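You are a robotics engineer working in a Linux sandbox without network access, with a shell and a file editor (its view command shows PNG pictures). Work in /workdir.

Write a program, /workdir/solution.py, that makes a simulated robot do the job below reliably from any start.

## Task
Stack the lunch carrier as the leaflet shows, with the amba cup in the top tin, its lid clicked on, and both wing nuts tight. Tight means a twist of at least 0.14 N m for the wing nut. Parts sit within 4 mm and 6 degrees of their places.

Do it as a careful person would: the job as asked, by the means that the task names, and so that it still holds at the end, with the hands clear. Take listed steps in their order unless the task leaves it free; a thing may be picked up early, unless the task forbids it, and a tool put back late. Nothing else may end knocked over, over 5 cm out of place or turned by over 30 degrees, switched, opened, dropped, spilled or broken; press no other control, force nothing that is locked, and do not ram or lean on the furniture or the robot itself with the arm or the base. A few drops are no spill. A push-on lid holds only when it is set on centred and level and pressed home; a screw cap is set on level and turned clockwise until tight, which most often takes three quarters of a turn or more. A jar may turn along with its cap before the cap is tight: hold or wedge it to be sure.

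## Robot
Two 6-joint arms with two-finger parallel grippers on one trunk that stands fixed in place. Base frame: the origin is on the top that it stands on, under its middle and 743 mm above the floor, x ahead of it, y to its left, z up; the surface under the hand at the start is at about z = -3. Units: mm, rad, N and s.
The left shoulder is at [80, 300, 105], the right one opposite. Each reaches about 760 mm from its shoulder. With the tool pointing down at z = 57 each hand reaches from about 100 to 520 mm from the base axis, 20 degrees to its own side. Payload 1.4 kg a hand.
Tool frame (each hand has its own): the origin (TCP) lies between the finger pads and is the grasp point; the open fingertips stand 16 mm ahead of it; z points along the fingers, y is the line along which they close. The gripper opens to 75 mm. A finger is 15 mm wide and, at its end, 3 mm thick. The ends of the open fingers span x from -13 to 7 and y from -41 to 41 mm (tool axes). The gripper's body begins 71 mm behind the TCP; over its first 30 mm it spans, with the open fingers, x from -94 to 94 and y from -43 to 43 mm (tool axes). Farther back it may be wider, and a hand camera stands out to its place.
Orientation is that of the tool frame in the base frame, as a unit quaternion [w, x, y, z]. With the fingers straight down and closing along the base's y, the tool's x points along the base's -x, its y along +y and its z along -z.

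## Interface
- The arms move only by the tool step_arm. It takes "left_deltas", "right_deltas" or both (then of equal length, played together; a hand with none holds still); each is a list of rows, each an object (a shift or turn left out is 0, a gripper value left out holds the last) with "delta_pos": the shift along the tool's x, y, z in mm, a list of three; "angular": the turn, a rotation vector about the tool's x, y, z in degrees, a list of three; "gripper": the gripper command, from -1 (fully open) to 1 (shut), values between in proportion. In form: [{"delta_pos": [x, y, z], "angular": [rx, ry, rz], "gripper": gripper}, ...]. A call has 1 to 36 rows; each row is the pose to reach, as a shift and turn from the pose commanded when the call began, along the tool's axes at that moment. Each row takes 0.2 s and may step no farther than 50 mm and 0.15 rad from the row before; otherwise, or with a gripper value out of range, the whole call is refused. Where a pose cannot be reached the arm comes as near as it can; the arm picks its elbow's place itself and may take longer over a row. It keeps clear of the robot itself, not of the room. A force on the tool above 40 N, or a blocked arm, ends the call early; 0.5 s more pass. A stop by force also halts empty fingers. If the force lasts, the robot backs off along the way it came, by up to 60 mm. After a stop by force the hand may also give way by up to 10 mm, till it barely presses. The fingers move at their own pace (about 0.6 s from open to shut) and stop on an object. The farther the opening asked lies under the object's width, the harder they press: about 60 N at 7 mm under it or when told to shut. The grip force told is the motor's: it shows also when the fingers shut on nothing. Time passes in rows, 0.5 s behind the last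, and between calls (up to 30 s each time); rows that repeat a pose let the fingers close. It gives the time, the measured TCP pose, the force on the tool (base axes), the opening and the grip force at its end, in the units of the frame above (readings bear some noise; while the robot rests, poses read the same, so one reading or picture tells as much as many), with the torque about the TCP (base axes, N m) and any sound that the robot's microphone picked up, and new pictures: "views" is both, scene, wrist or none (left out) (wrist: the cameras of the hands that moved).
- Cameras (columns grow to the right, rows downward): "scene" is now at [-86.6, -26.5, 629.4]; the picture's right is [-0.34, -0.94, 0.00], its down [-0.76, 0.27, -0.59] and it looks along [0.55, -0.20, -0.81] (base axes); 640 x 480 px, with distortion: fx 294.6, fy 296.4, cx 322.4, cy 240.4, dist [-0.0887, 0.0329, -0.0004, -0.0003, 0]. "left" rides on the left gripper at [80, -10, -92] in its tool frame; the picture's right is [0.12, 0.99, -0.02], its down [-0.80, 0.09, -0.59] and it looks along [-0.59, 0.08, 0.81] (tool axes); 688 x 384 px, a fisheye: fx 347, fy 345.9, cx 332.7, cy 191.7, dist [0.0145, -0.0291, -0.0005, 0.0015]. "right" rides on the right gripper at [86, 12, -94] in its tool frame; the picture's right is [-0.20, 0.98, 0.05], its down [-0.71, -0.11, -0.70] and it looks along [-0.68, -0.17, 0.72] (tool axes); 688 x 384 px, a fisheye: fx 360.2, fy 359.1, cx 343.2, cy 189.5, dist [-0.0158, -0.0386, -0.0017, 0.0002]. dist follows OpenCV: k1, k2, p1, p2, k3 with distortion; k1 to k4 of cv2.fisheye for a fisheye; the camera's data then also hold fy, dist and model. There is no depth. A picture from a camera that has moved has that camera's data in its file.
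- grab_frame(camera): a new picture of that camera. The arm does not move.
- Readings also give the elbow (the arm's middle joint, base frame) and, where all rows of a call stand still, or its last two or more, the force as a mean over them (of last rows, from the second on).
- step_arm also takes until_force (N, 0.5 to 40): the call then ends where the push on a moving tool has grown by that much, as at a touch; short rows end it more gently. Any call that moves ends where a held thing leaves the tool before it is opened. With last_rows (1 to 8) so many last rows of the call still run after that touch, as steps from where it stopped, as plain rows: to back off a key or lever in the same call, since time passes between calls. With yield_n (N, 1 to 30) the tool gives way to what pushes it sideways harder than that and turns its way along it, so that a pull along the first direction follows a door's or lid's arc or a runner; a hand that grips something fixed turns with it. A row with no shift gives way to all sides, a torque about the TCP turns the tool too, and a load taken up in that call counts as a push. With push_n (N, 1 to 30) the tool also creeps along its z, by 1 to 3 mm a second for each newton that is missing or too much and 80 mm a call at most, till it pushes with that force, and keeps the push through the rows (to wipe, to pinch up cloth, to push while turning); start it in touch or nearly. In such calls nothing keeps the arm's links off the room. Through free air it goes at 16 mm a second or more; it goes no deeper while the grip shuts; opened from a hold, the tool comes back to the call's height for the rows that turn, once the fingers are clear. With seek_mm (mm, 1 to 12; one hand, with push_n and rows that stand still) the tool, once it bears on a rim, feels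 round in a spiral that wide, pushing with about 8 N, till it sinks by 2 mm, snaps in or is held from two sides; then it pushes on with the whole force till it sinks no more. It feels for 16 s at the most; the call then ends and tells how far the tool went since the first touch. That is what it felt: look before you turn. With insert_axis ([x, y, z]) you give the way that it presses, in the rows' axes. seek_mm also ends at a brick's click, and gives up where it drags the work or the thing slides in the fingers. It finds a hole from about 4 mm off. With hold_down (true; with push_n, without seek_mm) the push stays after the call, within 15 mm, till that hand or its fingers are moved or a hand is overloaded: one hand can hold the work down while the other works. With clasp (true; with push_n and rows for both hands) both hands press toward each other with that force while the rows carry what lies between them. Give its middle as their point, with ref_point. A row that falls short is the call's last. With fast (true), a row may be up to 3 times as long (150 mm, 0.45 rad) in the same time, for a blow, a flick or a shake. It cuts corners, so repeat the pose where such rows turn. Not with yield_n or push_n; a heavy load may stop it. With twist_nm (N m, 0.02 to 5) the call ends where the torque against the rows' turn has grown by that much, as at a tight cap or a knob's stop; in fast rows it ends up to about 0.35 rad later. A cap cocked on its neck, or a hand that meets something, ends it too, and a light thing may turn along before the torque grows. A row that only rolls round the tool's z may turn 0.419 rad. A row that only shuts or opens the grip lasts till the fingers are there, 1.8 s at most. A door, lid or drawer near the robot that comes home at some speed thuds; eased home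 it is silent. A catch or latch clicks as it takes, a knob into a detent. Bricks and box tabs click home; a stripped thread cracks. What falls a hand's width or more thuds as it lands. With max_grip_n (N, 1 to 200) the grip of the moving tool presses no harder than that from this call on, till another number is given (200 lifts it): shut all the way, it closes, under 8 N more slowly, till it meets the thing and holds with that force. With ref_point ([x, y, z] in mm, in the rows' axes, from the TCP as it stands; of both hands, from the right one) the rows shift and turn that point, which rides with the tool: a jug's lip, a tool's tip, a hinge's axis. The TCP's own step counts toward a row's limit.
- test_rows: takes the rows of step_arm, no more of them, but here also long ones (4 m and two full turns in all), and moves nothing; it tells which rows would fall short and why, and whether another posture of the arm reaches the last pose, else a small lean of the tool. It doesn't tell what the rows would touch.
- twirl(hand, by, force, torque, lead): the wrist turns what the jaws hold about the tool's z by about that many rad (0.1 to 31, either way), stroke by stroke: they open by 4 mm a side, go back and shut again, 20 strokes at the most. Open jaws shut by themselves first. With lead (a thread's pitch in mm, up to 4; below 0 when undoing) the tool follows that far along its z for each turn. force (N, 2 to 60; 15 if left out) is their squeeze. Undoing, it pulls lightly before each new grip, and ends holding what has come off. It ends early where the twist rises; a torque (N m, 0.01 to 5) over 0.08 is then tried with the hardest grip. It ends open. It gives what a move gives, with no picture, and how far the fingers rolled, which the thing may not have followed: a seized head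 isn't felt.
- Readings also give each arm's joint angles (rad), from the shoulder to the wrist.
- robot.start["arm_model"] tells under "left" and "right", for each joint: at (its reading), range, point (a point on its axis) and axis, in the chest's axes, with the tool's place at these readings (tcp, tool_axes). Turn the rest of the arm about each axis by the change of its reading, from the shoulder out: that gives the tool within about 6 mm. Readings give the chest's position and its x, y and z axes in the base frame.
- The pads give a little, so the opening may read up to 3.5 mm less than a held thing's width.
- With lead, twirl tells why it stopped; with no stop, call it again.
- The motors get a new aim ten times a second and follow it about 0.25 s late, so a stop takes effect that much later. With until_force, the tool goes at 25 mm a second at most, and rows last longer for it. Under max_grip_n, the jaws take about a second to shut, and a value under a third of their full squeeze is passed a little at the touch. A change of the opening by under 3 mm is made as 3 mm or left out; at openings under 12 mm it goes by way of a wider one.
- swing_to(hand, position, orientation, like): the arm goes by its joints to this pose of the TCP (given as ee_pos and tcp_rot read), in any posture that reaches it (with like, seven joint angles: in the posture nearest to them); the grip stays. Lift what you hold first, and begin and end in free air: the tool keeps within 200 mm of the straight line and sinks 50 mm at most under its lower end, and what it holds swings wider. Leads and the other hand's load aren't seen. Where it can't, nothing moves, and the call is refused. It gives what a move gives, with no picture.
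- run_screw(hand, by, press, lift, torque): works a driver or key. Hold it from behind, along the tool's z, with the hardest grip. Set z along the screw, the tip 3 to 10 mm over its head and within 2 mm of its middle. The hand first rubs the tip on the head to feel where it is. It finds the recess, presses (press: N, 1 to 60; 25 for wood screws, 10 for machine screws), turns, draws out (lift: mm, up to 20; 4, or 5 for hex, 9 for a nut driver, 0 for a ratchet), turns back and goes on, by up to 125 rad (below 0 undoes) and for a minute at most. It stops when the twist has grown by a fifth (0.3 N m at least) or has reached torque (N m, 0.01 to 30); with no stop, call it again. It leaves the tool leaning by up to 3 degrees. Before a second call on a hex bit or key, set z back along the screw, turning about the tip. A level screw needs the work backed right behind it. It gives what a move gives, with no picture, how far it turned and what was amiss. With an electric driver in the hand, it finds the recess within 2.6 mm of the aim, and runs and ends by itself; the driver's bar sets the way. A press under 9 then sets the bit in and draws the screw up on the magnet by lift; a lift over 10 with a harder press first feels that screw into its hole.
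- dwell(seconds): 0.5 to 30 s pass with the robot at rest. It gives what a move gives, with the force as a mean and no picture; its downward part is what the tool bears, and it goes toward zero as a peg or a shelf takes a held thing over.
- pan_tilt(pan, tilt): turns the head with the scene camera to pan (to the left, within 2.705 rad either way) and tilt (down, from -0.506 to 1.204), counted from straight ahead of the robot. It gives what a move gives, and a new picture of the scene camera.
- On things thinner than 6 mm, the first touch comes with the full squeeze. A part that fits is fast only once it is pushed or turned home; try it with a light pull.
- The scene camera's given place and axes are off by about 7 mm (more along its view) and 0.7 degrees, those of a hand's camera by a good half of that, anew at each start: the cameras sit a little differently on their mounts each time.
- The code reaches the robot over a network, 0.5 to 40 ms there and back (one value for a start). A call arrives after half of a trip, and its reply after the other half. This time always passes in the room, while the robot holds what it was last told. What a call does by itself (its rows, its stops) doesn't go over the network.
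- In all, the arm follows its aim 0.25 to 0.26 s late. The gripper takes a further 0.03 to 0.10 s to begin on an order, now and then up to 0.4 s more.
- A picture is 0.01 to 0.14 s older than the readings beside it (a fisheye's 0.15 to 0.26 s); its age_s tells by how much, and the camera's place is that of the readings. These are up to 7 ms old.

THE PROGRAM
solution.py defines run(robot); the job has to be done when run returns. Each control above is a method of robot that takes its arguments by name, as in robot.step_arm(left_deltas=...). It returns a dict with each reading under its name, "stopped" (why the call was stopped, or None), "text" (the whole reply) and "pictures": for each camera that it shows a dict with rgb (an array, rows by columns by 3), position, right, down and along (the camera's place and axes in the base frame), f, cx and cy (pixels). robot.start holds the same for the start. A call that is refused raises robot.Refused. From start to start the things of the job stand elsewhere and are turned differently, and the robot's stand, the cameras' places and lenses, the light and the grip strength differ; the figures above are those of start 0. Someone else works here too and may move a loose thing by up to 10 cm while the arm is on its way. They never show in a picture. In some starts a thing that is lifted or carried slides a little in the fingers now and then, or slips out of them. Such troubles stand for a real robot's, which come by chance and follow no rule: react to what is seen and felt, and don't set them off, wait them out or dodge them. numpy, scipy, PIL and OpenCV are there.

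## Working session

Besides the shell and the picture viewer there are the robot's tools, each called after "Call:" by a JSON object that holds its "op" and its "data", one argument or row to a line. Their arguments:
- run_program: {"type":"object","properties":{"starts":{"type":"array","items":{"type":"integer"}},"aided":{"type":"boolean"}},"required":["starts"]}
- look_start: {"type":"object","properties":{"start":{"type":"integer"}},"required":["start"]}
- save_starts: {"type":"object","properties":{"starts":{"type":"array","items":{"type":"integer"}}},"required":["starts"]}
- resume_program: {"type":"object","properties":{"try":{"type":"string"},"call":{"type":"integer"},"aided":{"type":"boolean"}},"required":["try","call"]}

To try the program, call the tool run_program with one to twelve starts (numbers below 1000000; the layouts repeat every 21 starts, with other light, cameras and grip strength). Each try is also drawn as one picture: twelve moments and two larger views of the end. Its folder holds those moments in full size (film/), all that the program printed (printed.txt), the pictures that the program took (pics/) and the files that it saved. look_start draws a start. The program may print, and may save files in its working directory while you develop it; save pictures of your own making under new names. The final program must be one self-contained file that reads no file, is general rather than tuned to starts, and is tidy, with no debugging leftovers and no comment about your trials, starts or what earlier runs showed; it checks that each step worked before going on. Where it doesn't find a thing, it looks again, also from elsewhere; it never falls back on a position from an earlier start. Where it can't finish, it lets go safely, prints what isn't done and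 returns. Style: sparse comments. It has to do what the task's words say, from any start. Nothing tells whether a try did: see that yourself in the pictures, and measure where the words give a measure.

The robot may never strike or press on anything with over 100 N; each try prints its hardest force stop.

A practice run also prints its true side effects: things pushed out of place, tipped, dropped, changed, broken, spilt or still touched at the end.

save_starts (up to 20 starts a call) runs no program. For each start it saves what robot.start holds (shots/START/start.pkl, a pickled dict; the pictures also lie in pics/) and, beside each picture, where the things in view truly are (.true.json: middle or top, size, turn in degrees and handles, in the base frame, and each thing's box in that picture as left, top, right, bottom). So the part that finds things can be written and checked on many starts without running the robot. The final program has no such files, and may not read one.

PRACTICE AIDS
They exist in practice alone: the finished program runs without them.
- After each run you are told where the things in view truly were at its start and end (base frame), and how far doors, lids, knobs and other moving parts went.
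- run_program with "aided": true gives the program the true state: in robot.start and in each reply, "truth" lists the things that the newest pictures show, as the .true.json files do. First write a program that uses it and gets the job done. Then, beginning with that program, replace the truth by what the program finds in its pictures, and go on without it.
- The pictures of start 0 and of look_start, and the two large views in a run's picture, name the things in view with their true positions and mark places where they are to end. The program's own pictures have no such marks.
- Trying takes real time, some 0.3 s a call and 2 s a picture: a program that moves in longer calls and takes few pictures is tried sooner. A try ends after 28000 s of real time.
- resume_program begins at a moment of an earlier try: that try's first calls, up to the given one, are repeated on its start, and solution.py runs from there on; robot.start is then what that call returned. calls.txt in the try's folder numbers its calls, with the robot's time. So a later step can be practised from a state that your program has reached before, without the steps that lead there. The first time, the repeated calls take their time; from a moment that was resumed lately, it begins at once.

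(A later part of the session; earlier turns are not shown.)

```bash
cd /workdir; cat src/5_plan.py src/6_rig.py
```

```text
# Room to move

OPEN = 75.0
MUST_STAY_LEVEL = TINS + ("cup", "frame")


class Trouble(Exception):
    """A step that did not go as planned."""


class Lost(Trouble):
    """A part that is not where it was thought to be."""


class NoWay(Trouble):
    """A move that was not begun, as there is no room for it."""


def balls(a, b, count, radius):
    return np.c_[np.linspace(a, b, count), np.full(count, radius)]


FINGER = np.vstack([balls((7 - r, r, z), (max(z - 21, -85) + r, r, z), count, r) for z, r, count in (
    (14.5, 1.5, 3), (9, 2, 3), (2, 2.7, 3), (-8, 3.7, 4), (-20, 5, 4), (-33, 7.3, 4), (-47, 10, 4), (-60, 12, 4))])
PALM = np.vstack([balls((-80, y, -80), (-4, y, -80), 5, 12) for y in (-31, 0, 31)] + [
    balls((-84, 0, -100), (-44, 0, -100), 2, 16), balls((-44, 0, -110), (-44, 0, -185), 4, 34)])
LIMBS = (balls((0, 0, 70), (0, 0, 264), 5, 48), balls((10, 0, 45), (245, 0, 60), 6, 46),
         balls((28, 0, -30), (60, 0, -74), 2, 36))
TRUNK = np.vstack([balls((-62, 0, 20), (-90, 0, 620), 12, 70), balls((0, 0, 105), (0, 0, 155), 2, (50, 63))]
                  + [balls((60, y, 10), (60, y, 105), 2, 66) for y in (300, -300)]
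                  + [balls((x, y - 75, -5), (x, y + 75, -5), 5, 40) for x in (45, 75) for y in (300, -300)])


class Space:
    WIDEST_BOARD = 445

    def __init__(self, world):
        self.world, self.board, self.rng = world, None, np.random.default_rng(0)
        self.sides, self.bench = (-640.0, 640.0), (-330.0, 330.0)

    def widen(self):
        """The table is sure to reach as far as the arms' feet and the tins; other work may stand beyond the parts."""
        across = {name: self.world.pose(name)[1, 3] for name in self.world.parent}
        sides = [*self.sides, *(y + np.sign(y) * 110 for y in across.values())]
        bench = [*self.bench, *(across.get(name, 0) for name in TINS)]
        self.sides, self.bench = (min(sides), max(sides)), (min(bench), max(bench))

    def hand_balls(self, hand, gap):
        mount = self.world.mount[hand]
        camera = apply(mount, (0, 0, -13))
        fingers = [(FINGER + (0, gap / 2, 0, 0)) * (1, s, 1, 1) for s in (1, -1)]
        out = np.vstack([*fingers, PALM, balls((-10, 0, -120), camera, 6, 9), [*camera, 21]])
        out[:, 3] += 0.03 * norm(out[:, :3] - 16 * UP)
        return out

    def arm_balls(self, hand, q, gap=None):
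        frames = self.world.stand(hand) @ links(hand, q + self.world.joint_error(hand, q))
        groups = [*zip(frames, LIMBS), (frames[-1], self.hand_balls(hand, self.world.gap[hand] if gap is None else gap))]
        return (np.concatenate([apply(frame, group[:, :3]) for frame, group in groups], -2),
                np.concatenate([group[:, 3] for _, group in groups]), frames[-1])

    def distance(self, points, skip=(), moved=None, table=True):
        """From points to the nearest part or piece of furniture; moved gives other poses for parts."""
        world, flat = self.world, points.reshape(-1, 3)
        x, y, z = flat.T
        beyond = np.maximum(np.min([y - self.sides[0], self.sides[1] - y], 0), z - 300)
        far = np.minimum(np.min([z - world.table + (4 if table else 100), 790 - x, beyond], 0), 100)
        for name in world.parent.keys() - set(skip):
            local = apply(inv(moved[name] if moved and name in moved else world.pose(name)), flat) / world.scale
            shell = PARTS[name].shell
            near = np.nonzero(((local > shell.min(0) - 90) & (local < shell.max(0) + 90)).all(-1))[0]
            far[near] = np.minimum(far[near], PARTS[name].distance(local[near]) * world.scale)
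        if self.board:
            place, half = self.board
            x, y, z = apply(inv(place), flat).T
            far = np.minimum(far, np.max([np.abs(x) - half, (0.59 * z - y) / 1.16 - 8, y - 205, z - 290], 0))
        return far.reshape(points.shape[:-1])

    def clearance(self, hand, q, gap=None, skip=(), moved=None, cargo=True, other=None):
        """The least gap round the arm and its load, for each posture; other: where the other arm will be."""
        world, name = self.world, self.world.held(hand)
        points, radii, tool = self.arm_balls(hand, q, gap)
        if name and cargo:
            shell = apply(tool @ world.relative(name, hand), PARTS[name].shell * world.scale)
            points, radii = np.concatenate([points, shell], -2), np.r_[radii, np.ones(shell.shape[-2])]
        far = self.distance(points, (*skip, name), moved)
        partner = OTHER[hand]
        beside, size, _ = self.arm_balls(partner, np.reshape(world.q[partner] if other is None else other, (-1, 6)))
        big = size > 9
        robot = np.vstack([np.c_[beside[:, big].reshape(-1, 3), np.tile(size[big] + 32, len(beside))], TRUNK])
        squares = (points ** 2).sum(-1)[..., None] + (robot[:, :3] ** 2).sum(-1) - 2 * points @ robot[:, :3].T
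        body = (np.sqrt(np.abs(squares)) - robot[:, 3]).min(-1)
        body[..., :3] = 100
        return (np.minimum(far, body) - radii).min(-1)

    def fits(self, hand, tools, room=0.12, **options):
        """Clearance at each tool pose; very low where the joints have no room."""
        q = self.world.joints(hand, tools)
        ok = joint_room(q) > room
        out = np.full(ok.shape, -1e3)
        if ok.any():
            out[ok] = np.concatenate([self.clearance(hand, part, **options)
                                      for part in np.array_split(q[ok], ok.sum() // 200 + 1)])
        return out

    def find_board(self):
        """Fit the leaflet's foot line; its ends may be hidden, but no part lies under it."""
        points = self.world.board_points[:, :2]
        if len(points) < 20:
            return
        a, b = points[self.rng.integers(len(points), size=(2, 300))]
        across = (b - a)[:, ::-1] * (1, -1) / (norm(b - a)[:, None] + 1e-9)
        inside = (np.abs(((points - a[:, None]) * across[:, None]).sum(-1)) < 12) & (norm(b - a) > 40)[:, None]
        points = points[inside[inside.sum(-1).argmax()]]
        if len(points) < 20:
            return
        middle = points.mean(0)
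        back = np.linalg.svd(points - middle, full_matrices=False)[2][1]
        place = pose((*middle, self.world.table), rot(2, bearing(back * np.sign(back @ middle)) - np.pi / 2))
        low, high = np.percentile((points - middle) @ place[:2, 0], (0.5, 99.5))
        x, y, _ = apply(inv(place), np.reshape([self.world.pose(name)[:3, 3] for name in self.world.parent], (-1, 3))).T
        self.board, ends = None, []
        for end, s in ((low, -1), (high, 1)):
            sight = np.linspace(apply(place, (end + 20 * s, 0, 5)), self.world.head[:3, 3], 60)
            hidden = high - low < 370 or self.distance(sight[sight[:, 0] < 770], table=False).min() < 8
            most = 10 + hidden * max(self.WIDEST_BOARD - (high - low), 0)
            ends.append(end + s * np.clip(np.min(s * (x - end) - 42, where=(y > -25) & (s * x > 0), initial=most), 5, most))
        low, high = ends
        self.board = place @ pose(((low + high) / 2, 0, 0)), (high - low) / 2

    def route(self, hand, goal, gap=None, margin=22):
        """The legs of a way to the goal, as postures: trees grow from both ends until they meet."""
        world, name, rng = self.world, self.world.held(hand), self.rng
        ends = np.array([world.q[hand], goal])
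        if joint_room(goal) < 0:
            raise NoWay("out of reach")
        gap = max(world.gap[hand], gap or 0)
        least, tools = self.clearance(hand, ends, gap) - 2, world.tool(hand, ends)
        level = name in MUST_STAY_LEVEL
        room = min(0.06, joint_room(ends).min() - 0.01)

        def free(q):
            gone = norm(apply(fk(hand, q)[:, None] - fk(hand, ends), PALM[::4, :3] * (1, 3, 1) + 80 * UP)).max(-1)
            need = np.minimum(margin, (least + gone / 9).min(-1))
            ok = joint_room(q) > room
            if ok.any():
                ok[ok] = self.clearance(hand, q[ok], gap) >= need[ok]
            return ok

        def line(a, b):
            q = np.linspace(a, b, int(np.abs(a - b).max() / 0.03) + 3)
            if not level:
                return q
            path = fk(hand, q)
            up = path[:, 2, :3]
            return ik(hand, path @ pose(r=turn(np.cross(np.linspace(up[0], up[-1], len(q)), up))))

        def grow(tree, target):
            branch = min(tree, key=lambda path: norm((path[-1] - target) * (2, 2, 2, 1, 1, 0.6)) * rng.uniform(1, 3))
            postures = line(branch[-1], target)
            ok = free(postures)
            if ok.all() or ok.argmin() > 2:
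                tree.append(branch + [target if ok.all() else postures[ok.argmin() * 3 // 4]])
            return ok.all()

        def targets():
            yield ends[0]
            for lift in (25, 50, 100, 180):
                yield from world.joints(hand, raised(lift) @ tools[::-1])
            for reach in (0.4, 0.7, 1, 1, 1.5, 1.5):
                size = reach * rng.random((500, 1))
                step = size * rng.normal(size=(500, 6)) * spread(130, (0, 0, 1) if level else (0.5, 0.5, 1))
                step[:, 2] += 100 * size[:, 0]
                swing = pose(arm_base(hand)) @ spun(size[:, 0] * rng.normal(size=500)) @ pose(-arm_base(hand))
                tries = world.joints(hand, swing @ shifted(tools[rng.integers(2, size=500)], step))
                yield from tries[free(tries)][:50]

        trees = [[ends[0]]], [[ends[1]]]
        for count, target in enumerate(targets()):
            if joint_room(target) > room:
                grow(trees[count % 2], target)
                if grow(trees[1 - count % 2], trees[count % 2][-1][-1]):
                    break
        else:
            if margin > 10:
                return self.route(hand, goal, gap, 10)
            raise NoWay("no free way for the %s arm" % hand)
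        corners = trees[0][-1] + trees[1][-1][::-1]
        path, legs = np.vstack([line(a, b) for a, b in zip(corners, corners[1:])]), []
        while len(path) > 1:
            far = next((i for i in range(len(path) - 1, 4, -4) if free(line(path[0], path[i])).all()), 0)
            legs.append(line(path[0], path[far]) if far else path[:5])
            path = path[far or 4:]
        return legs

    def viewpoints(self, hand, points, distance, elevation, sights=(), other=None):
        """Tool poses, best first, from which the hand's camera sees the points, if possible across these lines of sight."""
        world, rng, count = self.world, self.rng, 30000
        points = np.reshape(points, (-1, 3))
        far = distance * rng.uniform(1, 1.6, count) ** 2
        slope = np.minimum(rng.uniform(elevation[0] - 0.2, elevation[1] + 0.3, count), 1.5)
        axes = aim(rng.uniform(-np.pi, np.pi, count), np.pi / 2 - slope)
        eyes = pose(points.mean(0) - axes[..., 2] * far[:, None], axes @ rot(2, rng.uniform(-np.pi, np.pi, count))
                    @ rot(0, rng.uniform(-0.32, -0.08, count)) @ rot(1, rng.uniform(-0.3, 0.3, count)))
        tools = eyes @ inv(world.camera(hand)) @ world.pose(hand)
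        q = world.joints(hand, tools)
        cost = 2 * far / distance + 0.3 * norm(q - world.q[hand]) + 8 * np.abs(slope - np.clip(slope, *elevation))
        cost += sum(6 * (axes[..., 2] @ sight / norm(sight)) ** 4 for sight in sights)
        cost += 20 * (~world.lens[hand].shows(apply(inv(eyes), points), 50)).mean(-1)
        within, best = np.nonzero(joint_room(q) > 0.12)[0], []
        for batch in np.array_split(within[np.argsort(cost[within])], 16):
            best += [*batch[self.fits(hand, tools[batch], gap=OPEN, other=other) > 24]]
            if len(best) > 120:
                break
        best, partner = np.array(best, int), OTHER[hand]
        screens, size, tool = self.arm_balls(partner, world.q[partner] if other is None else other[0])
        load = {name: tool @ world.relative(name, partner) for name in [world.held(partner)] if name}
        ways = eyes[best, None, None, :3, 3] - points[:, None]
        rays = points[:, None] + np.geomspace(10, distance - 20, 24)[:, None] * ways / norm(ways)[..., None]
        hidden = np.c_[(norm(rays[..., None, :] - screens) < size + 2).any((-1, -2)),
                       (self.distance(rays, ("frame", *NUTS), load) < 0).any(-1)]
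        return tools[best[np.argsort(cost[best] + 20 * hidden.mean(-1))]]

# Moving the arms

def parked(hand):
    return pose((250, 480 * SIDE[hand], 230), aim(0.75 * SIDE[hand], 0.6))


def lifted(hand):
    return pose((320, 300 * SIDE[hand], 290), aim(0, 1.0))


def as_rows(start, tools):
    steps = step_between(pose(), inv(start) @ tools)
    return [{"delta_pos": step[:3].tolist(), "angular": np.degrees(step[3:]).tolist()} for step in steps]


class Rig:
    FRICTION = np.array([4, 13, 14, 14, 13, 12]) * 1e-3
    STIFFNESS = np.array([80, 80, 80, 40, 10, 10.0])
    JUMP = np.array([2.5, 3.5, 2.5, 2.2, 2.2, 3]) * 1e-3
    SUBSETS = (np.arange(64)[:, None] >> np.arange(6)) & 1

    def __init__(self, robot):
        self.robot, self.world, self.reply = robot, World(robot.start), robot.start
        self.space = Space(self.world)
        self.command = {hand: fk(hand, self.world.q[hand]) for hand in SIDE}
        self.lead = {hand: np.outer((-1, 1), self.FRICTION) for hand in SIDE}
        self.adrift, self.sounds = set(SIDE), ""

    def note(self, reply):
        self.reply = reply
        self.world.read(reply)
        self.sounds += "".join(line for line in reply["text"].splitlines() if line.startswith("heard"))
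        return reply

    def heard(self, *words):
        return any(word in self.sounds for word in words)

    def look(self, *cameras):
        """Take pictures; tells how much of each part they showed."""
        views = [self.world.see(camera, self.robot.grab_frame(camera=camera)["pictures"][camera]) for camera in cameras]
        return {name: sum(view[name] for view in views) for name in PARTS}

    def gaze(self, pan, tilt):
        reply = self.robot.pan_tilt(pan=float(np.clip(pan, -2.7, 2.7)), tilt=float(np.clip(tilt, 0.3, 1.2)))
        return self.world.see("scene", self.note(reply)["pictures"]["scene"])

    def face(self, point):
        way = point - self.world.head[:3, 3]
        return self.gaze(bearing(way), np.arctan2(-way[2], norm(way[:2])))

    def anchor(self, hand):
        """Command the pose outright: rows count from the commanded pose, which is unknown at first and after a stop."""
        q = self.world.q[hand]
        tool = self.command[hand] = fk(hand, q - self.sag(hand, q))
        orientation = np.roll(Rotation.from_matrix(tool[:3, :3]).as_quat(), 1)
        self.adrift.add(hand)
        with suppress(self.robot.Refused):
            if not self.note(self.robot.swing_to(hand=hand, position=tool[:3, 3].tolist(), orientation=orientation.tolist(),
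                                                 like=list(self.reply[hand + "_joint angles"])))["stopped"]:
                self.adrift.remove(hand)

    def sag(self, hand, q):
        return gravity(hand, q, self.world.load(hand))[1] / self.STIFFNESS

    def send(self, hand, postures, gap=None, **options):
        tools = [self.command[hand]]
        if np.isnan(postures).any():
            raise Trouble("out of reach")
        for tool in fk(hand, np.clip(postures, JOINT_LOW + 0.01, JOINT_HIGH - 0.01)):
            tools += [*straight(tools[-1], tool, 48, 0.145)]
        for first in range(1, len(tools), 36):
            part = np.array(tools[first:first + 36])
            rows = as_rows(self.command[hand], part)
            if gap is not None:
                rows[0]["gripper"] = float(np.clip(1 - 2 * gap / OPEN, -1, 1))
            reply = self.note(self.robot.step_arm(**{hand + "_deltas": rows}, **options))
            self.command[hand] = part[-1]
            if reply["stopped"] or "out of reach" in reply["text"]:
                for side in SIDE:
                    self.anchor(side)
                raise Trouble(reply["stopped"] or "the %s arm fell short" % hand)
        return self.reply

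    def follow(self, hand, postures, rest=2, learn=False, **options):
        """Pass through these readings, commanding each joint ahead by what its friction takes."""
        start, lead = self.world.q[hand], self.lead[hand]
        way, reached = np.zeros(postures.shape), start
        for i, posture in enumerate(postures):
            way[i] = np.sign(posture - reached) * (np.abs(posture - reached) > 0.0015)
            reached = np.where(way[i] != 0, posture, reached)
        commands = postures - self.sag(hand, postures) + lead.mean(0) + way * (lead[1] - lead[0]) / 2
        reply = self.send(hand, np.vstack([commands] + [commands[-1]] * rest), **options)
        if learn:
            short = np.clip(postures[-1] - self.world.q[hand], -0.012, 0.012)
            stuck = np.abs(self.world.q[hand] - start) < 0.3 * np.abs(postures[-1] - start)
            short = np.where(stuck & (way[-1] != 0), way[-1] * np.maximum(np.abs(short), 0.004), short)
            lead += short * np.where(way[-1] == [[-1], [1]], 0.6, 0.25 * (way[-1] != 0))
            lead.clip(np.outer((-2.3, -0.3), self.FRICTION), np.outer((0.3, 2.3), self.FRICTION), lead)
        return reply

    def past_slack(self, hand, postures):
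        """The readings that bring the links where these would without the gears' play."""
        world = self.world
        steps = postures - world.q[hand]
        play = np.maximum(world.x[world.slot[hand, "play"]], 0)
        return postures + play * (world.slack[hand] * np.abs(np.clip(steps / 0.002, -1, 1)) + np.clip(steps / 0.002, -1, 1))

    def slide(self, hand, tool, mm=12, rad=0.07, learn=False, start=None):
        postures = self.world.joints(hand, straight(self.world.pose(hand) if start is None else start, tool, mm, rad))
        if joint_room(postures).min() < -0.02:
            raise Trouble("out of reach")
        return self.follow(hand, self.past_slack(hand, postures), learn=learn)

    def nudge(self, hand, step, point, tolerance):
        """Make a small step about the point with as few joints as will do, since each one moves by jerks."""
        if norm(step[:3]) > 25:
            raise Trouble("things lie otherwise than expected")
        q = self.world.q[hand]
        jac, wish = self.world.jacobian(hand, point) / tolerance[:, None], step / tolerance
        used = jac * self.SUBSETS[:, None]
        moves = np.linalg.solve(used.swapaxes(1, 2) @ used + 100 * np.eye(6), (wish @ used)[..., None])[..., 0]
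        cost = norm(wish - moves @ jac.T) ** 2 + self.SUBSETS @ (norm(jac.T) * self.JUMP) ** 2
        move = moves[1 + cost[1:].argmin()]
        move = np.sign(move) * np.clip(np.abs(move), 0.002, 0.1)
        return self.follow(hand, self.past_slack(hand, q + move[None]), learn=True)

    def push(self, hand, force):
        """Bear on what the fingertips touch, by commanding each joint beyond it as far as its stiffness needs."""
        q = self.world.q[hand]
        torques = jacobian(hand, q, apply(fk(hand, q), 16 * UP))[:3].T @ force / 1e3
        goal = q + torques / self.STIFFNESS + np.tanh(torques / self.STIFFNESS / 0.02) * self.FRICTION
        return self.send(hand, np.vstack([np.linspace(ik(hand, self.command[hand]), goal, 4)[1:], goal, goal]))

    def travel(self, hand, tool, gap=None, rest=3, **options):
        pace, postures = 0.7 if self.world.held(hand) else 1.0, []
        for leg in self.space.route(hand, self.world.joints(hand, tool), gap, **options):
            tools = fk(hand, leg)
            steps = step_between(tools[:-1], tools[1:])
            rows = np.max([norm(steps[:, :3]) / 42, norm(steps[:, 3:]) / 0.13,
                           np.abs(np.diff(leg, axis=0)).max(-1) / 0.16], 0).cumsum() / pace
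            marks = np.r_[np.arange(1, rows[-1] - 0.5), max(rows[-1] - 0.3, rows[-1] / 2), rows[-1]]
            postures += zip(*(np.interp(marks, np.r_[0, rows], joint) for joint in leg.T))
        self.follow(hand, np.array(postures), rest, gap=gap)
        if hand in self.adrift:
            self.anchor(hand)

    def go_and_see(self, hand, points, *view):
        for tool in self.space.viewpoints(hand, points, *view)[:15:5]:
            with suppress(NoWay):
                return self.travel(hand, tool, OPEN)
        raise NoWay("no place to look from")

    def jaws(self, hand, gap, **options):
        self.send(hand, ik(hand, self.command[hand])[None].repeat(2, 0), gap, **options)
        return self.world.gap[hand]

    def withdraw(self, hand, direction, distance=40):
        """Go straight that way, as far as there is room."""
        tool = self.world.pose(hand)
        path = straight(tool, pose(direction * max(distance, 0)) @ tool, 5, 1)
        clear = self.space.fits(hand, path, -0.01, cargo=False)
        count = np.argmin([*(clear > np.clip(clear[0], -50, 4) - 6), False])
        if count:
            self.slide(hand, path[count - 1])

    def reaches(self, hand, tool):
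        """Ask the robot, which knows its own body best."""
        tool = fk(hand, self.world.joints(hand, tool))
        rows = as_rows(self.command[hand], pose(-10 * tool[:3, 3] / norm(tool[:3, 3])) @ tool[None])
        return "no clear posture" not in self.robot.test_rows(**{hand + "_deltas": rows})["text"]

    def park(self, hand):
        if norm((parked(hand) - self.world.pose(hand))[:3, 3]) > 40:
            self.travel(hand, parked(hand), rest=1)

    def park_both(self):
        with suppress(Trouble):
            self.park("left")
        self.park("right")
        self.park("left")
```

```bash
cd /workdir; cat src/0_head.py src/3_parts.py src/4_world.py src/7_grips.py
```

```text
"""Stacks the lunch carrier with two soft arms, guided by the head and hand cameras."""
import base64
import lzma
from collections import namedtuple
from contextlib import contextmanager, suppress
from functools import partial

import numpy as np
from scipy.ndimage import maximum_filter
from scipy.spatial import cKDTree
from scipy.spatial.transform import Rotation

# The parts, in mm at scale 1, with the origin in the middle of the underside

NUTS = ("nut", "second nut")
SMALL = NUTS + ("cap",)
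ROD_X, ROD_TOP, PLATE_TOP = 67.0, 220.7, 6.0
TIN_RADIUS, TIN_HEIGHT, TIN_PITCH, EAR_Z, EAR_HALF = 54.7, 45.6, 42.0, 32.7, 3.2
GRIP_Z, WING_Z = 43.0, 15.0


def ring(radius, z, count=72):
    return rot(2, np.linspace(0, 2 * np.pi, count))[..., 0] * radius + UP * z


def pair(label, x, y, z):
    return [(label, (x, y, z)), (label, (-x, -y, z))]


def solid(radius, low, high, x=0.0, y=0.0, half=(0.0, 0.0), hollow=False):
    """An upright prism over a rectangle with rounded corners, or only its wall."""
    return x, y, (low + high) / 2, *half, (high - low) / 2, radius, hollow


class Part:
    def __init__(self, marks, lines, solids, mass=0.0, rest=np.eye(4)):
        self.marks, self.lines, self.solids, self.mass, self.rest = marks, lines, np.array(solids, float), mass, rest
        shell = []
        for x, y, z, a, b, c, radius, _ in self.solids:
            outline = ring(1.0, 0, 13 if max(a, b, radius) > 15 else 5)[1:]
            outline = outline * radius + np.sign(outline.round(3)) * (a, b, 0) + (x, y, z)
            shell += [outline + UP * dz for dz in np.linspace(-c, c, int(c / 15) + 2)]
        self.shell = np.concatenate(shell)

    def distance(self, points):
        s = self.solids
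        off = np.abs(points[..., None, :] - s[:, :3]) - s[:, 3:6]
        across = np.hypot(np.maximum(off[..., 0], 0), np.maximum(off[..., 1], 0)) - s[:, 6]
        across = np.where(s[:, 7] > 0, np.abs(across) - 1.5, across)
        outside = np.hypot(np.maximum(across, 0), np.maximum(off[..., 2], 0))
        return (outside + np.minimum(np.maximum(across, off[..., 2]), 0)).min(-1)


def tin(colour, food_top, extra=()):
    ears = [solid(11.5, EAR_Z - EAR_HALF, EAR_Z + EAR_HALF, x) for x in (ROD_X, -ROD_X)]
    return Part([(colour, (0, 0, TIN_HEIGHT)), *pair("ear", ROD_X, 0, EAR_Z), *extra],
                [("rim", ring(TIN_RADIUS, TIN_HEIGHT))],
                [solid(TIN_RADIUS, 0, 46, hollow=True), solid(TIN_RADIUS, 0, food_top), *ears], 0.4)


NUT = Part([("nut", (0, 0, 8)), ("hub", (0, 0, 0)), *pair("wing", 12, 0, WING_Z)], [],
           [solid(6.5, 0, 10), solid(1.7, 5, 18.4, half=(14, 0))], rest=pose((0, 8, 6.5), rot(0, np.pi / 2)))
PARTS = {
    "frame": Part([("frame", (0, 0, PLATE_TOP)), *pair("tip", ROD_X, 0, ROD_TOP), *pair("foot", ROD_X, 0, PLATE_TOP)],
                  [("plate", ring(59.7, PLATE_TOP - 0.3)),
                   *[("rod", np.linspace((x, 0, 9), (x, 0, ROD_TOP - 2), 50)) for x in (ROD_X, -ROD_X)]],
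                  [solid(60, 0, PLATE_TOP), solid(11, 0, PLATE_TOP, half=(ROD_X, 0)),
                   solid(2.8, 0, ROD_TOP, ROD_X), solid(2.8, 0, ROD_TOP, -ROD_X)], 0.4),
    "red": tin("red", 29), "green": tin("green", 29), "blue": tin("blue", 29),
    "cream": tin("cream", 14, [("well", (0, 0, 14))]),
    "cup": Part([("cup", (0, 0, 27))], [("cuprim", ring(20.2, 27, 48))], [solid(21, 0, 27)], 0.04),
    "cap": Part([("cap", (0, 0, 9.4))], [("capedge", ring(24.3, 9.2, 48))], [solid(24.5, 0, 9.4)]),
    "lid": Part([("knob", (0, 0, 30))], [("plate", ring(56, 4.6))],
                [solid(56, 0, 7), solid(36, 0, 13), solid(13, 0, 30)], 0.12),
    "handle": Part([("grip", (0, 0, GRIP_Z)), *pair("eye", ROD_X, 0, 3.2), *pair("gripend", 0, 32, GRIP_Z)], [],
                   [solid(11, 0, 6, half=(ROD_X, 0)), solid(7, 0, 6, half=(0, 41)), solid(3, 0, 46, y=42),
                    solid(3, 0, 46, y=-42), solid(8, 35, 51, half=(0, 26))], 0.1),
    NUTS[0]: NUT, NUTS[1]: NUT,
    "block": Part(pair("block", 44, 0, 16), [], [solid(4, 0, 22, half=(52, 18)), solid(4, 0, 45, half=(52, 9))]),
}

# What is where: one Kalman filter over the arms' errors, the cameras' mounts and the parts

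def spread(mm, rad):
    return np.r_[np.broadcast_to(mm, 3), np.broadcast_to(rad, 3)]


def on_table(mm, rad):
    return spread((mm, mm, 0.2), (0.003, 0.003, rad))


class World:
    ARM_PRIOR = {
        "offset": ((0, 8, 4, 0, 0, 0), (7, 14, 13, 45, 40, 40)),
        "flex": ((0, 0.6, 0.3, 6, 17, 10), (0.1, 0.8, 1.5, 5, 7, 10)),
        "play": ((2.3, 0.8, 0.6, 1.3, 1.5, 1.7), (1, 0.8, 0.8, 1, 1, 1.2)),
        "drift": (0, (2, 2, 2, 4, 4, 4)),
    }
    PLAY = 0.004

    def __init__(self, start):
        self.detect = Detector()
        self.lens = {name: Lens(picture) for name, picture in start["pictures"].items()}
        self.q = {hand: read_joints(hand, start) for hand in SIDE}
        self.gap = {hand: start[hand + "_finger_gap"] for hand in SIDE}
        self.slack = {hand: np.zeros(6) for hand in SIDE}
        self.mount = {hand: inv(fk(hand, self.q[hand])) @ camera_pose(start["pictures"][hand]) for hand in SIDE}
        self.head = camera_pose(start["pictures"]["scene"])
        self.parent, self.local, self.board_points = {}, {}, np.zeros((0, 3))
        blocks = {"scale": (0.97, [0.035]), "table": (-4, [5]),
                  "head": (0, spread(6, 0.012)), "shake": (0, spread(1, 0.003))}
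        for hand in SIDE:
            blocks[hand, "mount"] = 0, spread((3, 3, 6), 0.007)
            blocks[hand, "base"] = 0, spread(20, (0.012, 0.025, 0.002))
            for name, (mean, sigma) in self.ARM_PRIOR.items():
                blocks[hand, name] = np.multiply(mean, 1e-3), np.multiply(sigma, 1e-3)
        blocks.update({name: (0, np.ones(6)) for name in PARTS})
        ends = np.cumsum([len(sigma) for _, sigma in blocks.values()])
        self.slot = {name: slice(end - len(block[1]), end) for (name, block), end in zip(blocks.items(), ends)}
        self.x = np.concatenate([np.broadcast_to(mean, len(sigma)) for mean, sigma in blocks.values()])
        self.cov = np.diag(np.concatenate([sigma for _, sigma in blocks.values()]) ** 2)
        for hand in SIDE:
            self.trust_reading(hand)

    def trust_reading(self, hand):
        """Low in front of its shoulder a hand is within millimetres of its reading, whatever the joints' errors."""
        spots = np.array([(300, 300, 30), (500, 300, 30), (400, 100, 30), (400, 500, 30)]) * (1, SIDE[hand], 1)
        tries = np.vstack([self.x, self.x + 1e-5 * np.eye(len(self.x))])
        miss = (self.tool(hand, ik(hand, pose(spots, DOWN)), tries[:, None])[..., :3, 3] - spots).reshape(len(tries), -1)
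        jac = (miss[1:] - miss[0]).T / 1e-5
        gain = self.cov @ jac.T @ np.linalg.inv(jac @ self.cov @ jac.T + np.diag(np.square([2.5] * 6 + [15, 30, 3] * 2)))
        self.x, self.cov = self.x - gain @ miss[0], self.cov - gain @ jac @ self.cov

    @property
    def scale(self):
        return self.x[self.slot["scale"]][0]

    @property
    def table(self):
        return self.x[self.slot["table"]][0]

    def held(self, hand):
        return next((name for name, parent in self.parent.items() if parent == hand), None)

    def load(self, hand):
        name = self.held(hand)
        return (PARTS[name].mass, apply(self.local[name], 20 * UP)) if name else (0.0, UP)

    def joint_error(self, hand, q, x=None):
        x = self.x if x is None else x
        offset, flex, play, drift = (x[..., self.slot[hand, name]] for name in self.ARM_PRIOR)
        return offset + flex * sum(gravity(hand, q, self.load(hand))) + play * self.slack[hand] + drift

    def stand(self, hand, x=None):
        """How the whole arm lies off its supposed place."""
        x = self.x if x is None else x
        return shifted(pose(arm_base(hand)), x[..., self.slot[hand, "base"]]) @ pose(-arm_base(hand))

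    def tool(self, hand, q, x=None):
        return self.stand(hand, x) @ fk(hand, q + self.joint_error(hand, q, x))

    def joints(self, hand, tool):
        """The readings at which the tool truly stands at these poses."""
        q = ik(hand, inv(self.stand(hand)) @ tool)
        return q - self.joint_error(hand, q)

    def jacobian(self, hand, point):
        q = self.q[hand]
        return jacobian(hand, q + self.joint_error(hand, q), apply(inv(self.stand(hand)), point))

    def pose(self, name, x=None):
        x = self.x if x is None else x
        if name == "table":
            return raised(x[..., self.slot[name]][..., 0])
        if name in SIDE:
            return self.tool(name, self.q[name], x)
        return self.pose(self.parent[name], x) @ shifted(self.local[name], x[..., self.slot[name]])

    def relative(self, name, to):
        return inv(self.pose(to)) @ self.pose(name)

    def camera(self, name, x=None):
        x = self.x if x is None else x
        if name == "scene":
            return self.head @ shifted(pose(), x[..., self.slot["head"]] + x[..., self.slot["shake"]])
        return self.pose(name, x) @ self.mount[name] @ shifted(pose(), x[..., self.slot[name, "mount"]])

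    def fade(self, block, keep, sigma):
        slot = self.slot[block]
        self.x[slot] *= keep
        self.cov[slot] *= np.reshape(keep, (-1, 1))
        self.cov[:, slot] *= keep
        self.cov[slot, slot] += np.diag(np.square(sigma))

    def put(self, name, parent, local, sigma):
        self.parent[name], self.local[name] = parent, local
        self.fade(name, 0.0, sigma)

    def attach(self, name, parent, sigma):
        self.put(name, parent, self.relative(name, parent), sigma)

    def thread(self, name):
        """Take the nut to sit square on its rod, at about the height and turn believed."""
        nut = self.relative(name, "frame")
        place = pose((np.sign(nut[0, 3]) * ROD_X * self.scale, 0, nut[2, 3]), rot(2, bearing(nut[:3, 0])))
        self.put(name, "frame", place, spread((0.2, 0.2, 1), (0.01, 0.01, 0.3)))

    def on_cap(self, point):
        return self.parent.get("cap") == "table" and norm(point[:2] - self.pose("cap")[:2, 3]) < 29

    def lay(self, name, place, yaw, mm, rad):
        """Take the part to rest on the table, or a nut on the cap."""
        height = 9 * self.scale if name in NUTS and self.on_cap(place) else 0
        local = pose((*place[:2], height), rot(2, yaw)) @ PARTS[name].rest
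        sigma = on_table(mm, rad) + (spread((0, 0, 3), (0.1, 0.1, 0)) if name in NUTS + ("block",) else 0)
        self.put(name, "table", local, sigma)
        if not height and any(self.gap_between(name, other) < 2 for other in self.parent
                              if other != name and self.parent[other] == "table"):
            self.doubt(name, spread((0, 0, 12), (0.25, 0.25, 0)))

    def gap_between(self, name, other):
        return PARTS[other].distance(apply(self.relative(name, other), PARTS[name].shell * self.scale) / self.scale).min()

    def settle(self, name, mm, rad):
        flat = self.pose(name) @ inv(PARTS[name].rest)
        self.lay(name, flat[:3, 3], bearing(flat[:3, 0]), mm, rad)

    @contextmanager
    def supposing(self):
        saved = self.x.copy(), self.cov.copy(), dict(self.parent), dict(self.local)
        yield
        self.x, self.cov, self.parent, self.local = saved

    def doubt(self, name, sigma):
        self.fade(name, 1.0, sigma)

    def forget(self, name):
        self.parent.pop(name, None)

    def read(self, reply):
        for hand in SIDE:
            q = read_joints(hand, reply)
            step, self.q[hand], self.gap[hand] = q - self.q[hand], q, reply[hand + "_finger_gap"]
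            self.slack[hand] = np.clip(self.slack[hand] - step / self.PLAY, -1, 1)
            keep = np.exp(-np.abs(step) / 0.6 - min(norm(step) * 5, 0.06))
            self.fade((hand, "drift"), keep, np.multiply(self.ARM_PRIOR["drift"][1], 1e-3) * np.sqrt(1 - keep ** 2))

    def model(self):
        """Owner, class, place and outline number of everything that a picture may show."""
        rows = []
        for hand in SIDE:
            rows += [(hand, "finger", (1, s * (self.gap[hand] / 2 + 1.3), 15.5), -1) for s in (1, -1)]
        for name in self.parent:
            rows += [(name, label, point, -1) for label, point in PARTS[name].marks]
            for label, line in PARTS[name].lines:
                rows += [(name, label, point, len(rows)) for point in line]
        owner, label, place, outline = zip(*rows)
        return np.array(owner), np.array([CLASSES.index(c) for c in label]), np.array(place), np.array(outline)

    def project(self, camera, owner, place, x):
        """Pixels, their derivatives by the state, pixels per mm, and which lie ahead of the camera."""
        tries = np.vstack([x, x + 1e-5 * np.eye(len(x))])
        view, points = inv(self.camera(camera, tries)), np.zeros((len(tries), len(place), 3))
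        for name in set(owner.tolist()):
            size = 1.0 if name in SIDE else tries[:, self.slot["scale"], None]
            points[:, owner == name] = apply(view @ self.pose(name, tries), place[owner == name] * size)
        lens, at = self.lens[camera], points[0]
        pixel = lens.pixel(at)
        slope = np.stack([lens.pixel(at + d) - pixel for d in 1e-3 * np.eye(3)], -1) / 1e-3
        jac = slope @ (points[1:] - at).transpose(1, 2, 0) / 1e-5
        return pixel, jac, lens.focal[0] / norm(at), lens.shows(at, -60)

    def drop_ray(self, camera, pixel, height):
        eye = self.camera(camera)
        ray = self.lens[camera].ray(pixel) @ eye[:3, :3].T
        return eye[:3, 3] + ray * (self.table + height * self.scale - eye[2, 3]) / np.minimum(ray[..., 2:], -1e-3)

    def match_points(self, camera, found):
        """Pair key points with detections, the surest first; also the state that they suggest."""
        owner, label, place, outline = self.model()
        marks = np.nonzero(outline < 0)[0]
        pixel, jac, zoom, ahead = self.project(camera, owner[marks], place[marks], self.x)
        i, j = np.nonzero((label[marks, None] == found[:, 0]) & ahead[:, None])
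        shift, cov, pairs = np.zeros(len(self.x)), self.cov, []
        while len(i):
            miss = found[j, 1:3] - pixel[i] - jac[i] @ shift
            noise = 2 * point_noise(found[j], zoom[i])[:, None, None] ** 2 * np.eye(2)
            scatter = ((jac.reshape(-1, len(shift)) @ cov).reshape(jac.shape) @ jac.swapaxes(1, 2))[i] + noise
            far = (miss * np.linalg.solve(scatter, miss[..., None])[..., 0]).sum(-1)
            like = found[j, 3] ** 2 * (1 + far / 8) ** -5 / np.sqrt(np.linalg.det(scatter))
            share = like / (np.bincount(i, like)[i] + np.bincount(j, like)[j] - like + 2e-5)
            best = np.argmax(np.where(far < 20, share, 0))
            if far[best] >= 20 or share[best] < 0.55:
                break
            gain = cov @ jac[i[best]].T @ np.linalg.inv(scatter[best])
            shift, cov = shift + gain @ miss[best], cov - gain @ jac[i[best]] @ cov
            pairs.append((marks[i[best]], j[best]))
            rest = (i != i[best]) & (j != j[best])
            i, j = i[rest], j[rest]
        return np.array(pairs, int).reshape(-1, 2), self.x + shift, cov

    def reconsider(self, camera, found):
        """Allow that an arm, a held part or the frame has jumped, if that explains the picture clearly better."""
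        def explained():
            return found[self.match_points(camera, found)[0][:, 1], 3].sum()

        suspects = [(name, spread(8, 0.25)) for name, parent in self.parent.items() if parent in SIDE]
        suspects += [((camera, "drift"), np.full(6, 0.02))] * (camera in SIDE)
        suspects += [("frame", on_table(40, 0.3))] * ("frame" in self.parent.values())
        best = explained() + 1.5, None
        for suspect in suspects:
            if best[0] < found[found[:, 0] < len(POINT_CLASSES), 3].sum():
                with self.supposing():
                    self.doubt(*suspect)
                    best = max(best, (explained(), suspect), key=lambda pair: pair[0])
        if best[1]:
            self.doubt(*best[1])

    def discover(self, camera, found):
        """Put loose parts where the picture shows them, if that explains it clearly better."""
        pairs = self.match_points(camera, found)[0]
        taken = np.full(len(found), "", object)
        taken[pairs[:, 1]] = self.model()[0][pairs[:, 0]]
        lens, eye = self.lens[camera], self.camera(camera)
        yaws = np.arange(0, 2 * np.pi, 0.07)
        for name in sorted(PARTS, key=self.parent.__contains__):
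            if self.parent.get(name, "table") != "table" or name in self.parent.values():
                continue
            labels = np.array([CLASSES.index(c) for c, _ in PARTS[name].marks])
            shape = apply(PARTS[name].rest, [p for _, p in PARTS[name].marks]) * self.scale
            score = found[:, 3] * ((taken == "") | (taken == name))
            best = score[taken == name].sum() + 0.45, None
            for row in np.nonzero((found[:, 0] == labels[0]) & (score > 0))[0]:
                spot = self.drop_ray(camera, found[row, 1:3], shape[0, 2] / self.scale)
                far = norm(spot - eye[:3, 3])
                strayed = name in self.parent and norm(spot - self.pose(name)[:3, 3]) > 150
                if strayed or not on_the_bench(spot) or eye[2, 3] - spot[2] < 0.3 * far:
                    continue
                points = spot + apply(spun(yaws), shape - shape[0])
                miss = norm(lens.pixel(apply(inv(eye), points))[:, :, None] - found[:, 1:3])
                slop = 1.5 + (2 + 0.06 * norm(shape - shape[0])[:, None]) * lens.focal[0] / far
                fit = (np.exp(-(miss / slop) ** 2 / 2) * score * (labels[:, None] == found[:, 0])).max(-1).sum(-1)
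                if fit.max() > max(best[0], 1.2 * (score[row] < 0.45)):
                    yaw = yaws[fit.argmax()]
                    best = fit.max(), (row, spot - rot(2, yaw) @ shape[0], yaw, fit.max() - score[row] > 0.25)
            if best[1]:
                row, place, yaw, turned = best[1]
                self.lay(name, place, yaw, 15, 0.2 if turned else 0.9)
                taken[row] = name

    def see(self, camera, picture):
        """Fit the state to a picture. Gives how much of each part was recognised."""
        found = self.detect(picture["rgb"], camera in SIDE)
        if camera == "scene":
            self.head = camera_pose(picture)
            self.fade("shake", 0.0, spread(1, 0.003))
        self.reconsider(camera, found)
        self.discover(camera, found)
        pairs, x, cov = self.match_points(camera, found)
        owner, label, place, outline = self.model()
        i, j = pairs.T
        edge = found[(found[:, 0] >= len(POINT_CLASSES)) & (found[:, 0] != CLASSES.index("board"))]
        edge = edge[::len(edge) // 500 + 1]
        for _ in range(5):
            pixel, jac, zoom, ahead = self.project(camera, owner, place, x)
            sigma = point_noise(found[j], zoom[i])
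            miss = found[j, 1:3] - pixel[i]
            trust = 1 / (1 + (norm(miss) / sigma) ** 2 / 6)
            k, e, normal = match_outlines(edge, pixel, label, outline, ahead)
            gap = ((edge[e, 1:3] - pixel[k]) * normal).sum(-1)
            across = (normal[:, None] @ jac[k])[:, 0]
            blur = point_noise(edge[e], zoom[k]) ** 2
            close = np.exp(-gap ** 2 / (12 * blur + 12 * ((across @ cov) * across).sum(-1)))
            count = np.bincount(outline[k], close, len(owner))[outline[k]]
            rows = np.vstack([jac[i].reshape(-1, len(x)), across])
            weight = np.r_[np.repeat(trust / sigma ** 2, 2), close / blur * count / (30 + count ** 2 / 12)]
            cov = np.linalg.solve(np.eye(len(x)) + self.cov @ (rows.T * weight) @ rows, self.cov)
            x = self.x + cov @ (rows.T * weight) @ (np.r_[miss.ravel(), gap] + rows @ (x - self.x))
        self.x, self.cov = x, (cov + cov.T) / 2
        if camera == "scene":
            foot = self.drop_ray(camera, found[found[:, 0] == CLASSES.index("board"), 1:3], 0)
            self.board_points = np.vstack([self.board_points, foot[on_the_bench(foot)]])
        return {name: (trust * found[j, 3])[owner[i] == name].sum() + min(close[owner[k] == name].sum() / 25, 2)
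                for name in PARTS}


def on_the_bench(point):
    return (np.abs(point[..., 0] - 350) < 480) & (np.abs(point[..., 1]) < 860)


def point_noise(found, zoom):
    return np.sqrt(0.1 + found[:, 4] ** 2 + (0.3 * zoom) ** 2)


def match_outlines(edge, pixel, label, outline, ahead):
    """The nearest outline piece of its class for each edge point: piece, point and the piece's normal."""
    pieces = np.nonzero((outline[:-1] >= 0) & (outline[:-1] == outline[1:]) & ahead[:-1] & ahead[1:])[0]
    middle = (pixel[pieces] + pixel[pieces + 1]) / 2
    far, nearest = cKDTree(np.c_[label[pieces] * 1e3, middle]).query(edge[:, :3] * (1e3, 1, 1))
    points = np.nonzero(far < 40)[0]
    pieces = pieces[nearest[points]]
    along = pixel[pieces + 1] - pixel[pieces]
    return pieces, points, along[:, ::-1] * (1, -1) / (norm(along)[:, None] + 1e-9)

# Grips

BEST_GRIP = 33
SWEET_SPOT = np.array([320.0, 0.0])


class Grip:
    """Tool poses on a part, as (way of holding, turn by which the part looks the same)."""

    def __init__(self, ways, turns, width, spare, force, seat_turns=None):
        self.place, self.axes, self.depth, self.cost = (np.array(column, float) for column in zip(*ways))
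        self.turns, self.seat_turns = (spun(np.arange(n) * 2 * np.pi / n) for n in (turns, seat_turns or turns))
        self.width, self.spare, self.force = width, spare, force

    def tools(self, scale, seated=False):
        return (self.seat_turns if seated else self.turns) @ (pose(self.place * scale, self.axes) @ raised(-self.depth))[:, None]


def round_grip(z, width, force):
    ways = [((0, 0, z), aim(0, lean), 11, 4 * abs(lean - 0.35)) for lean in np.linspace(0, 0.84, 12)]
    return Grip(ways, 24, width, 18, force)


TIN_GRIP = Grip([(rot(2, side * angle) @ (0, side * TIN_RADIUS, 42), aim(side * angle, lean), 10, 6 * abs(lean - 0.5))
                 for side in (1, -1) for angle in np.arange(-1.0, 1.05, 0.2) for lean in np.arange(0.35, 1.05, 0.13)],
                2, 3, 22, 200)
BY_THE_WINGS = [((0, 0, WING_Z), aim(np.pi / 2, side * lean), 12.5, 3 * abs(lean - 1.45))
                for side in (1, -1) for lean in np.arange(0.4, 2.35, 0.1)]
BY_THE_ENDS = [((0, 0, 10), rot(0, -np.pi / 2) @ aim(side + slant, lean), 12.5, 4 + 4 * abs(slant) + lean)
               for side in (0, np.pi) for slant in np.linspace(-0.8, 0.8, 5) for lean in np.linspace(0, 0.76, 7)]
NUT_GRIP = Grip(BY_THE_WINGS + BY_THE_ENDS, 2, 32, 16, 40, 36)
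GRIPS = {
    "frame": Grip([((ROD_X, 0, z), aim(heading, lean), 4, abs(lean - 1.2) + z / 100) for z in (85, 130, 175)
                   for heading in (1.3, 1.6, 1.9, -1.3, -1.6, -1.9) for lean in (1.05, 1.2, 1.35)], 2, 5.6, 34, 200),
    **dict.fromkeys(TINS, TIN_GRIP), **dict.fromkeys(NUTS, NUT_GRIP),
    "cup": round_grip(20, 42, 25), "cap": round_grip(7.5, 49, 20), "lid": round_grip(23, 25, 200),
    "handle": Grip([((0, 0, GRIP_Z), rot(1, tilt) @ aim(np.pi / 2, lean), 6, 3 * abs(lean - 0.6) + 4 * abs(tilt))
                    for lean in np.arange(0.2, 1.0, 0.1) for tilt in np.linspace(-0.4, 0.4, 5)], 2, 16, 24, 200),
}
EAR_GRIP = Grip([((-ROD_X, 0, PLATE_TOP + level * TIN_PITCH + EAR_Z), aim(heading, lean), 10,
                  4 * abs(heading) + 4 * abs(lean - 1.2) + level)
                 for level in (2, 3) for heading in np.linspace(-0.3, 0.3, 5) for lean in np.arange(0.9, 1.5, 0.1)],
                1, 23, 22, 200)

Seat = namedtuple("Seat", "base x z entry")
SEATS = {  # on which part each one ends, where, and the height at which it first meets its guide
    **{name: Seat("frame", 0, PLATE_TOP + i * TIN_PITCH, ROD_TOP - EAR_Z + EAR_HALF) for i, name in enumerate(TINS)},
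    "cup": Seat("cream", 0, 7, 14), "cap": Seat("cup", 0, 21, 27), "lid": Seat("cream", 0, 41, 46),
    "handle": Seat("frame", 0, 203, ROD_TOP),
    NUTS[0]: Seat("frame", ROD_X, 214.5, ROD_TOP), NUTS[1]: Seat("frame", -ROD_X, 214.5, ROD_TOP),
}
```

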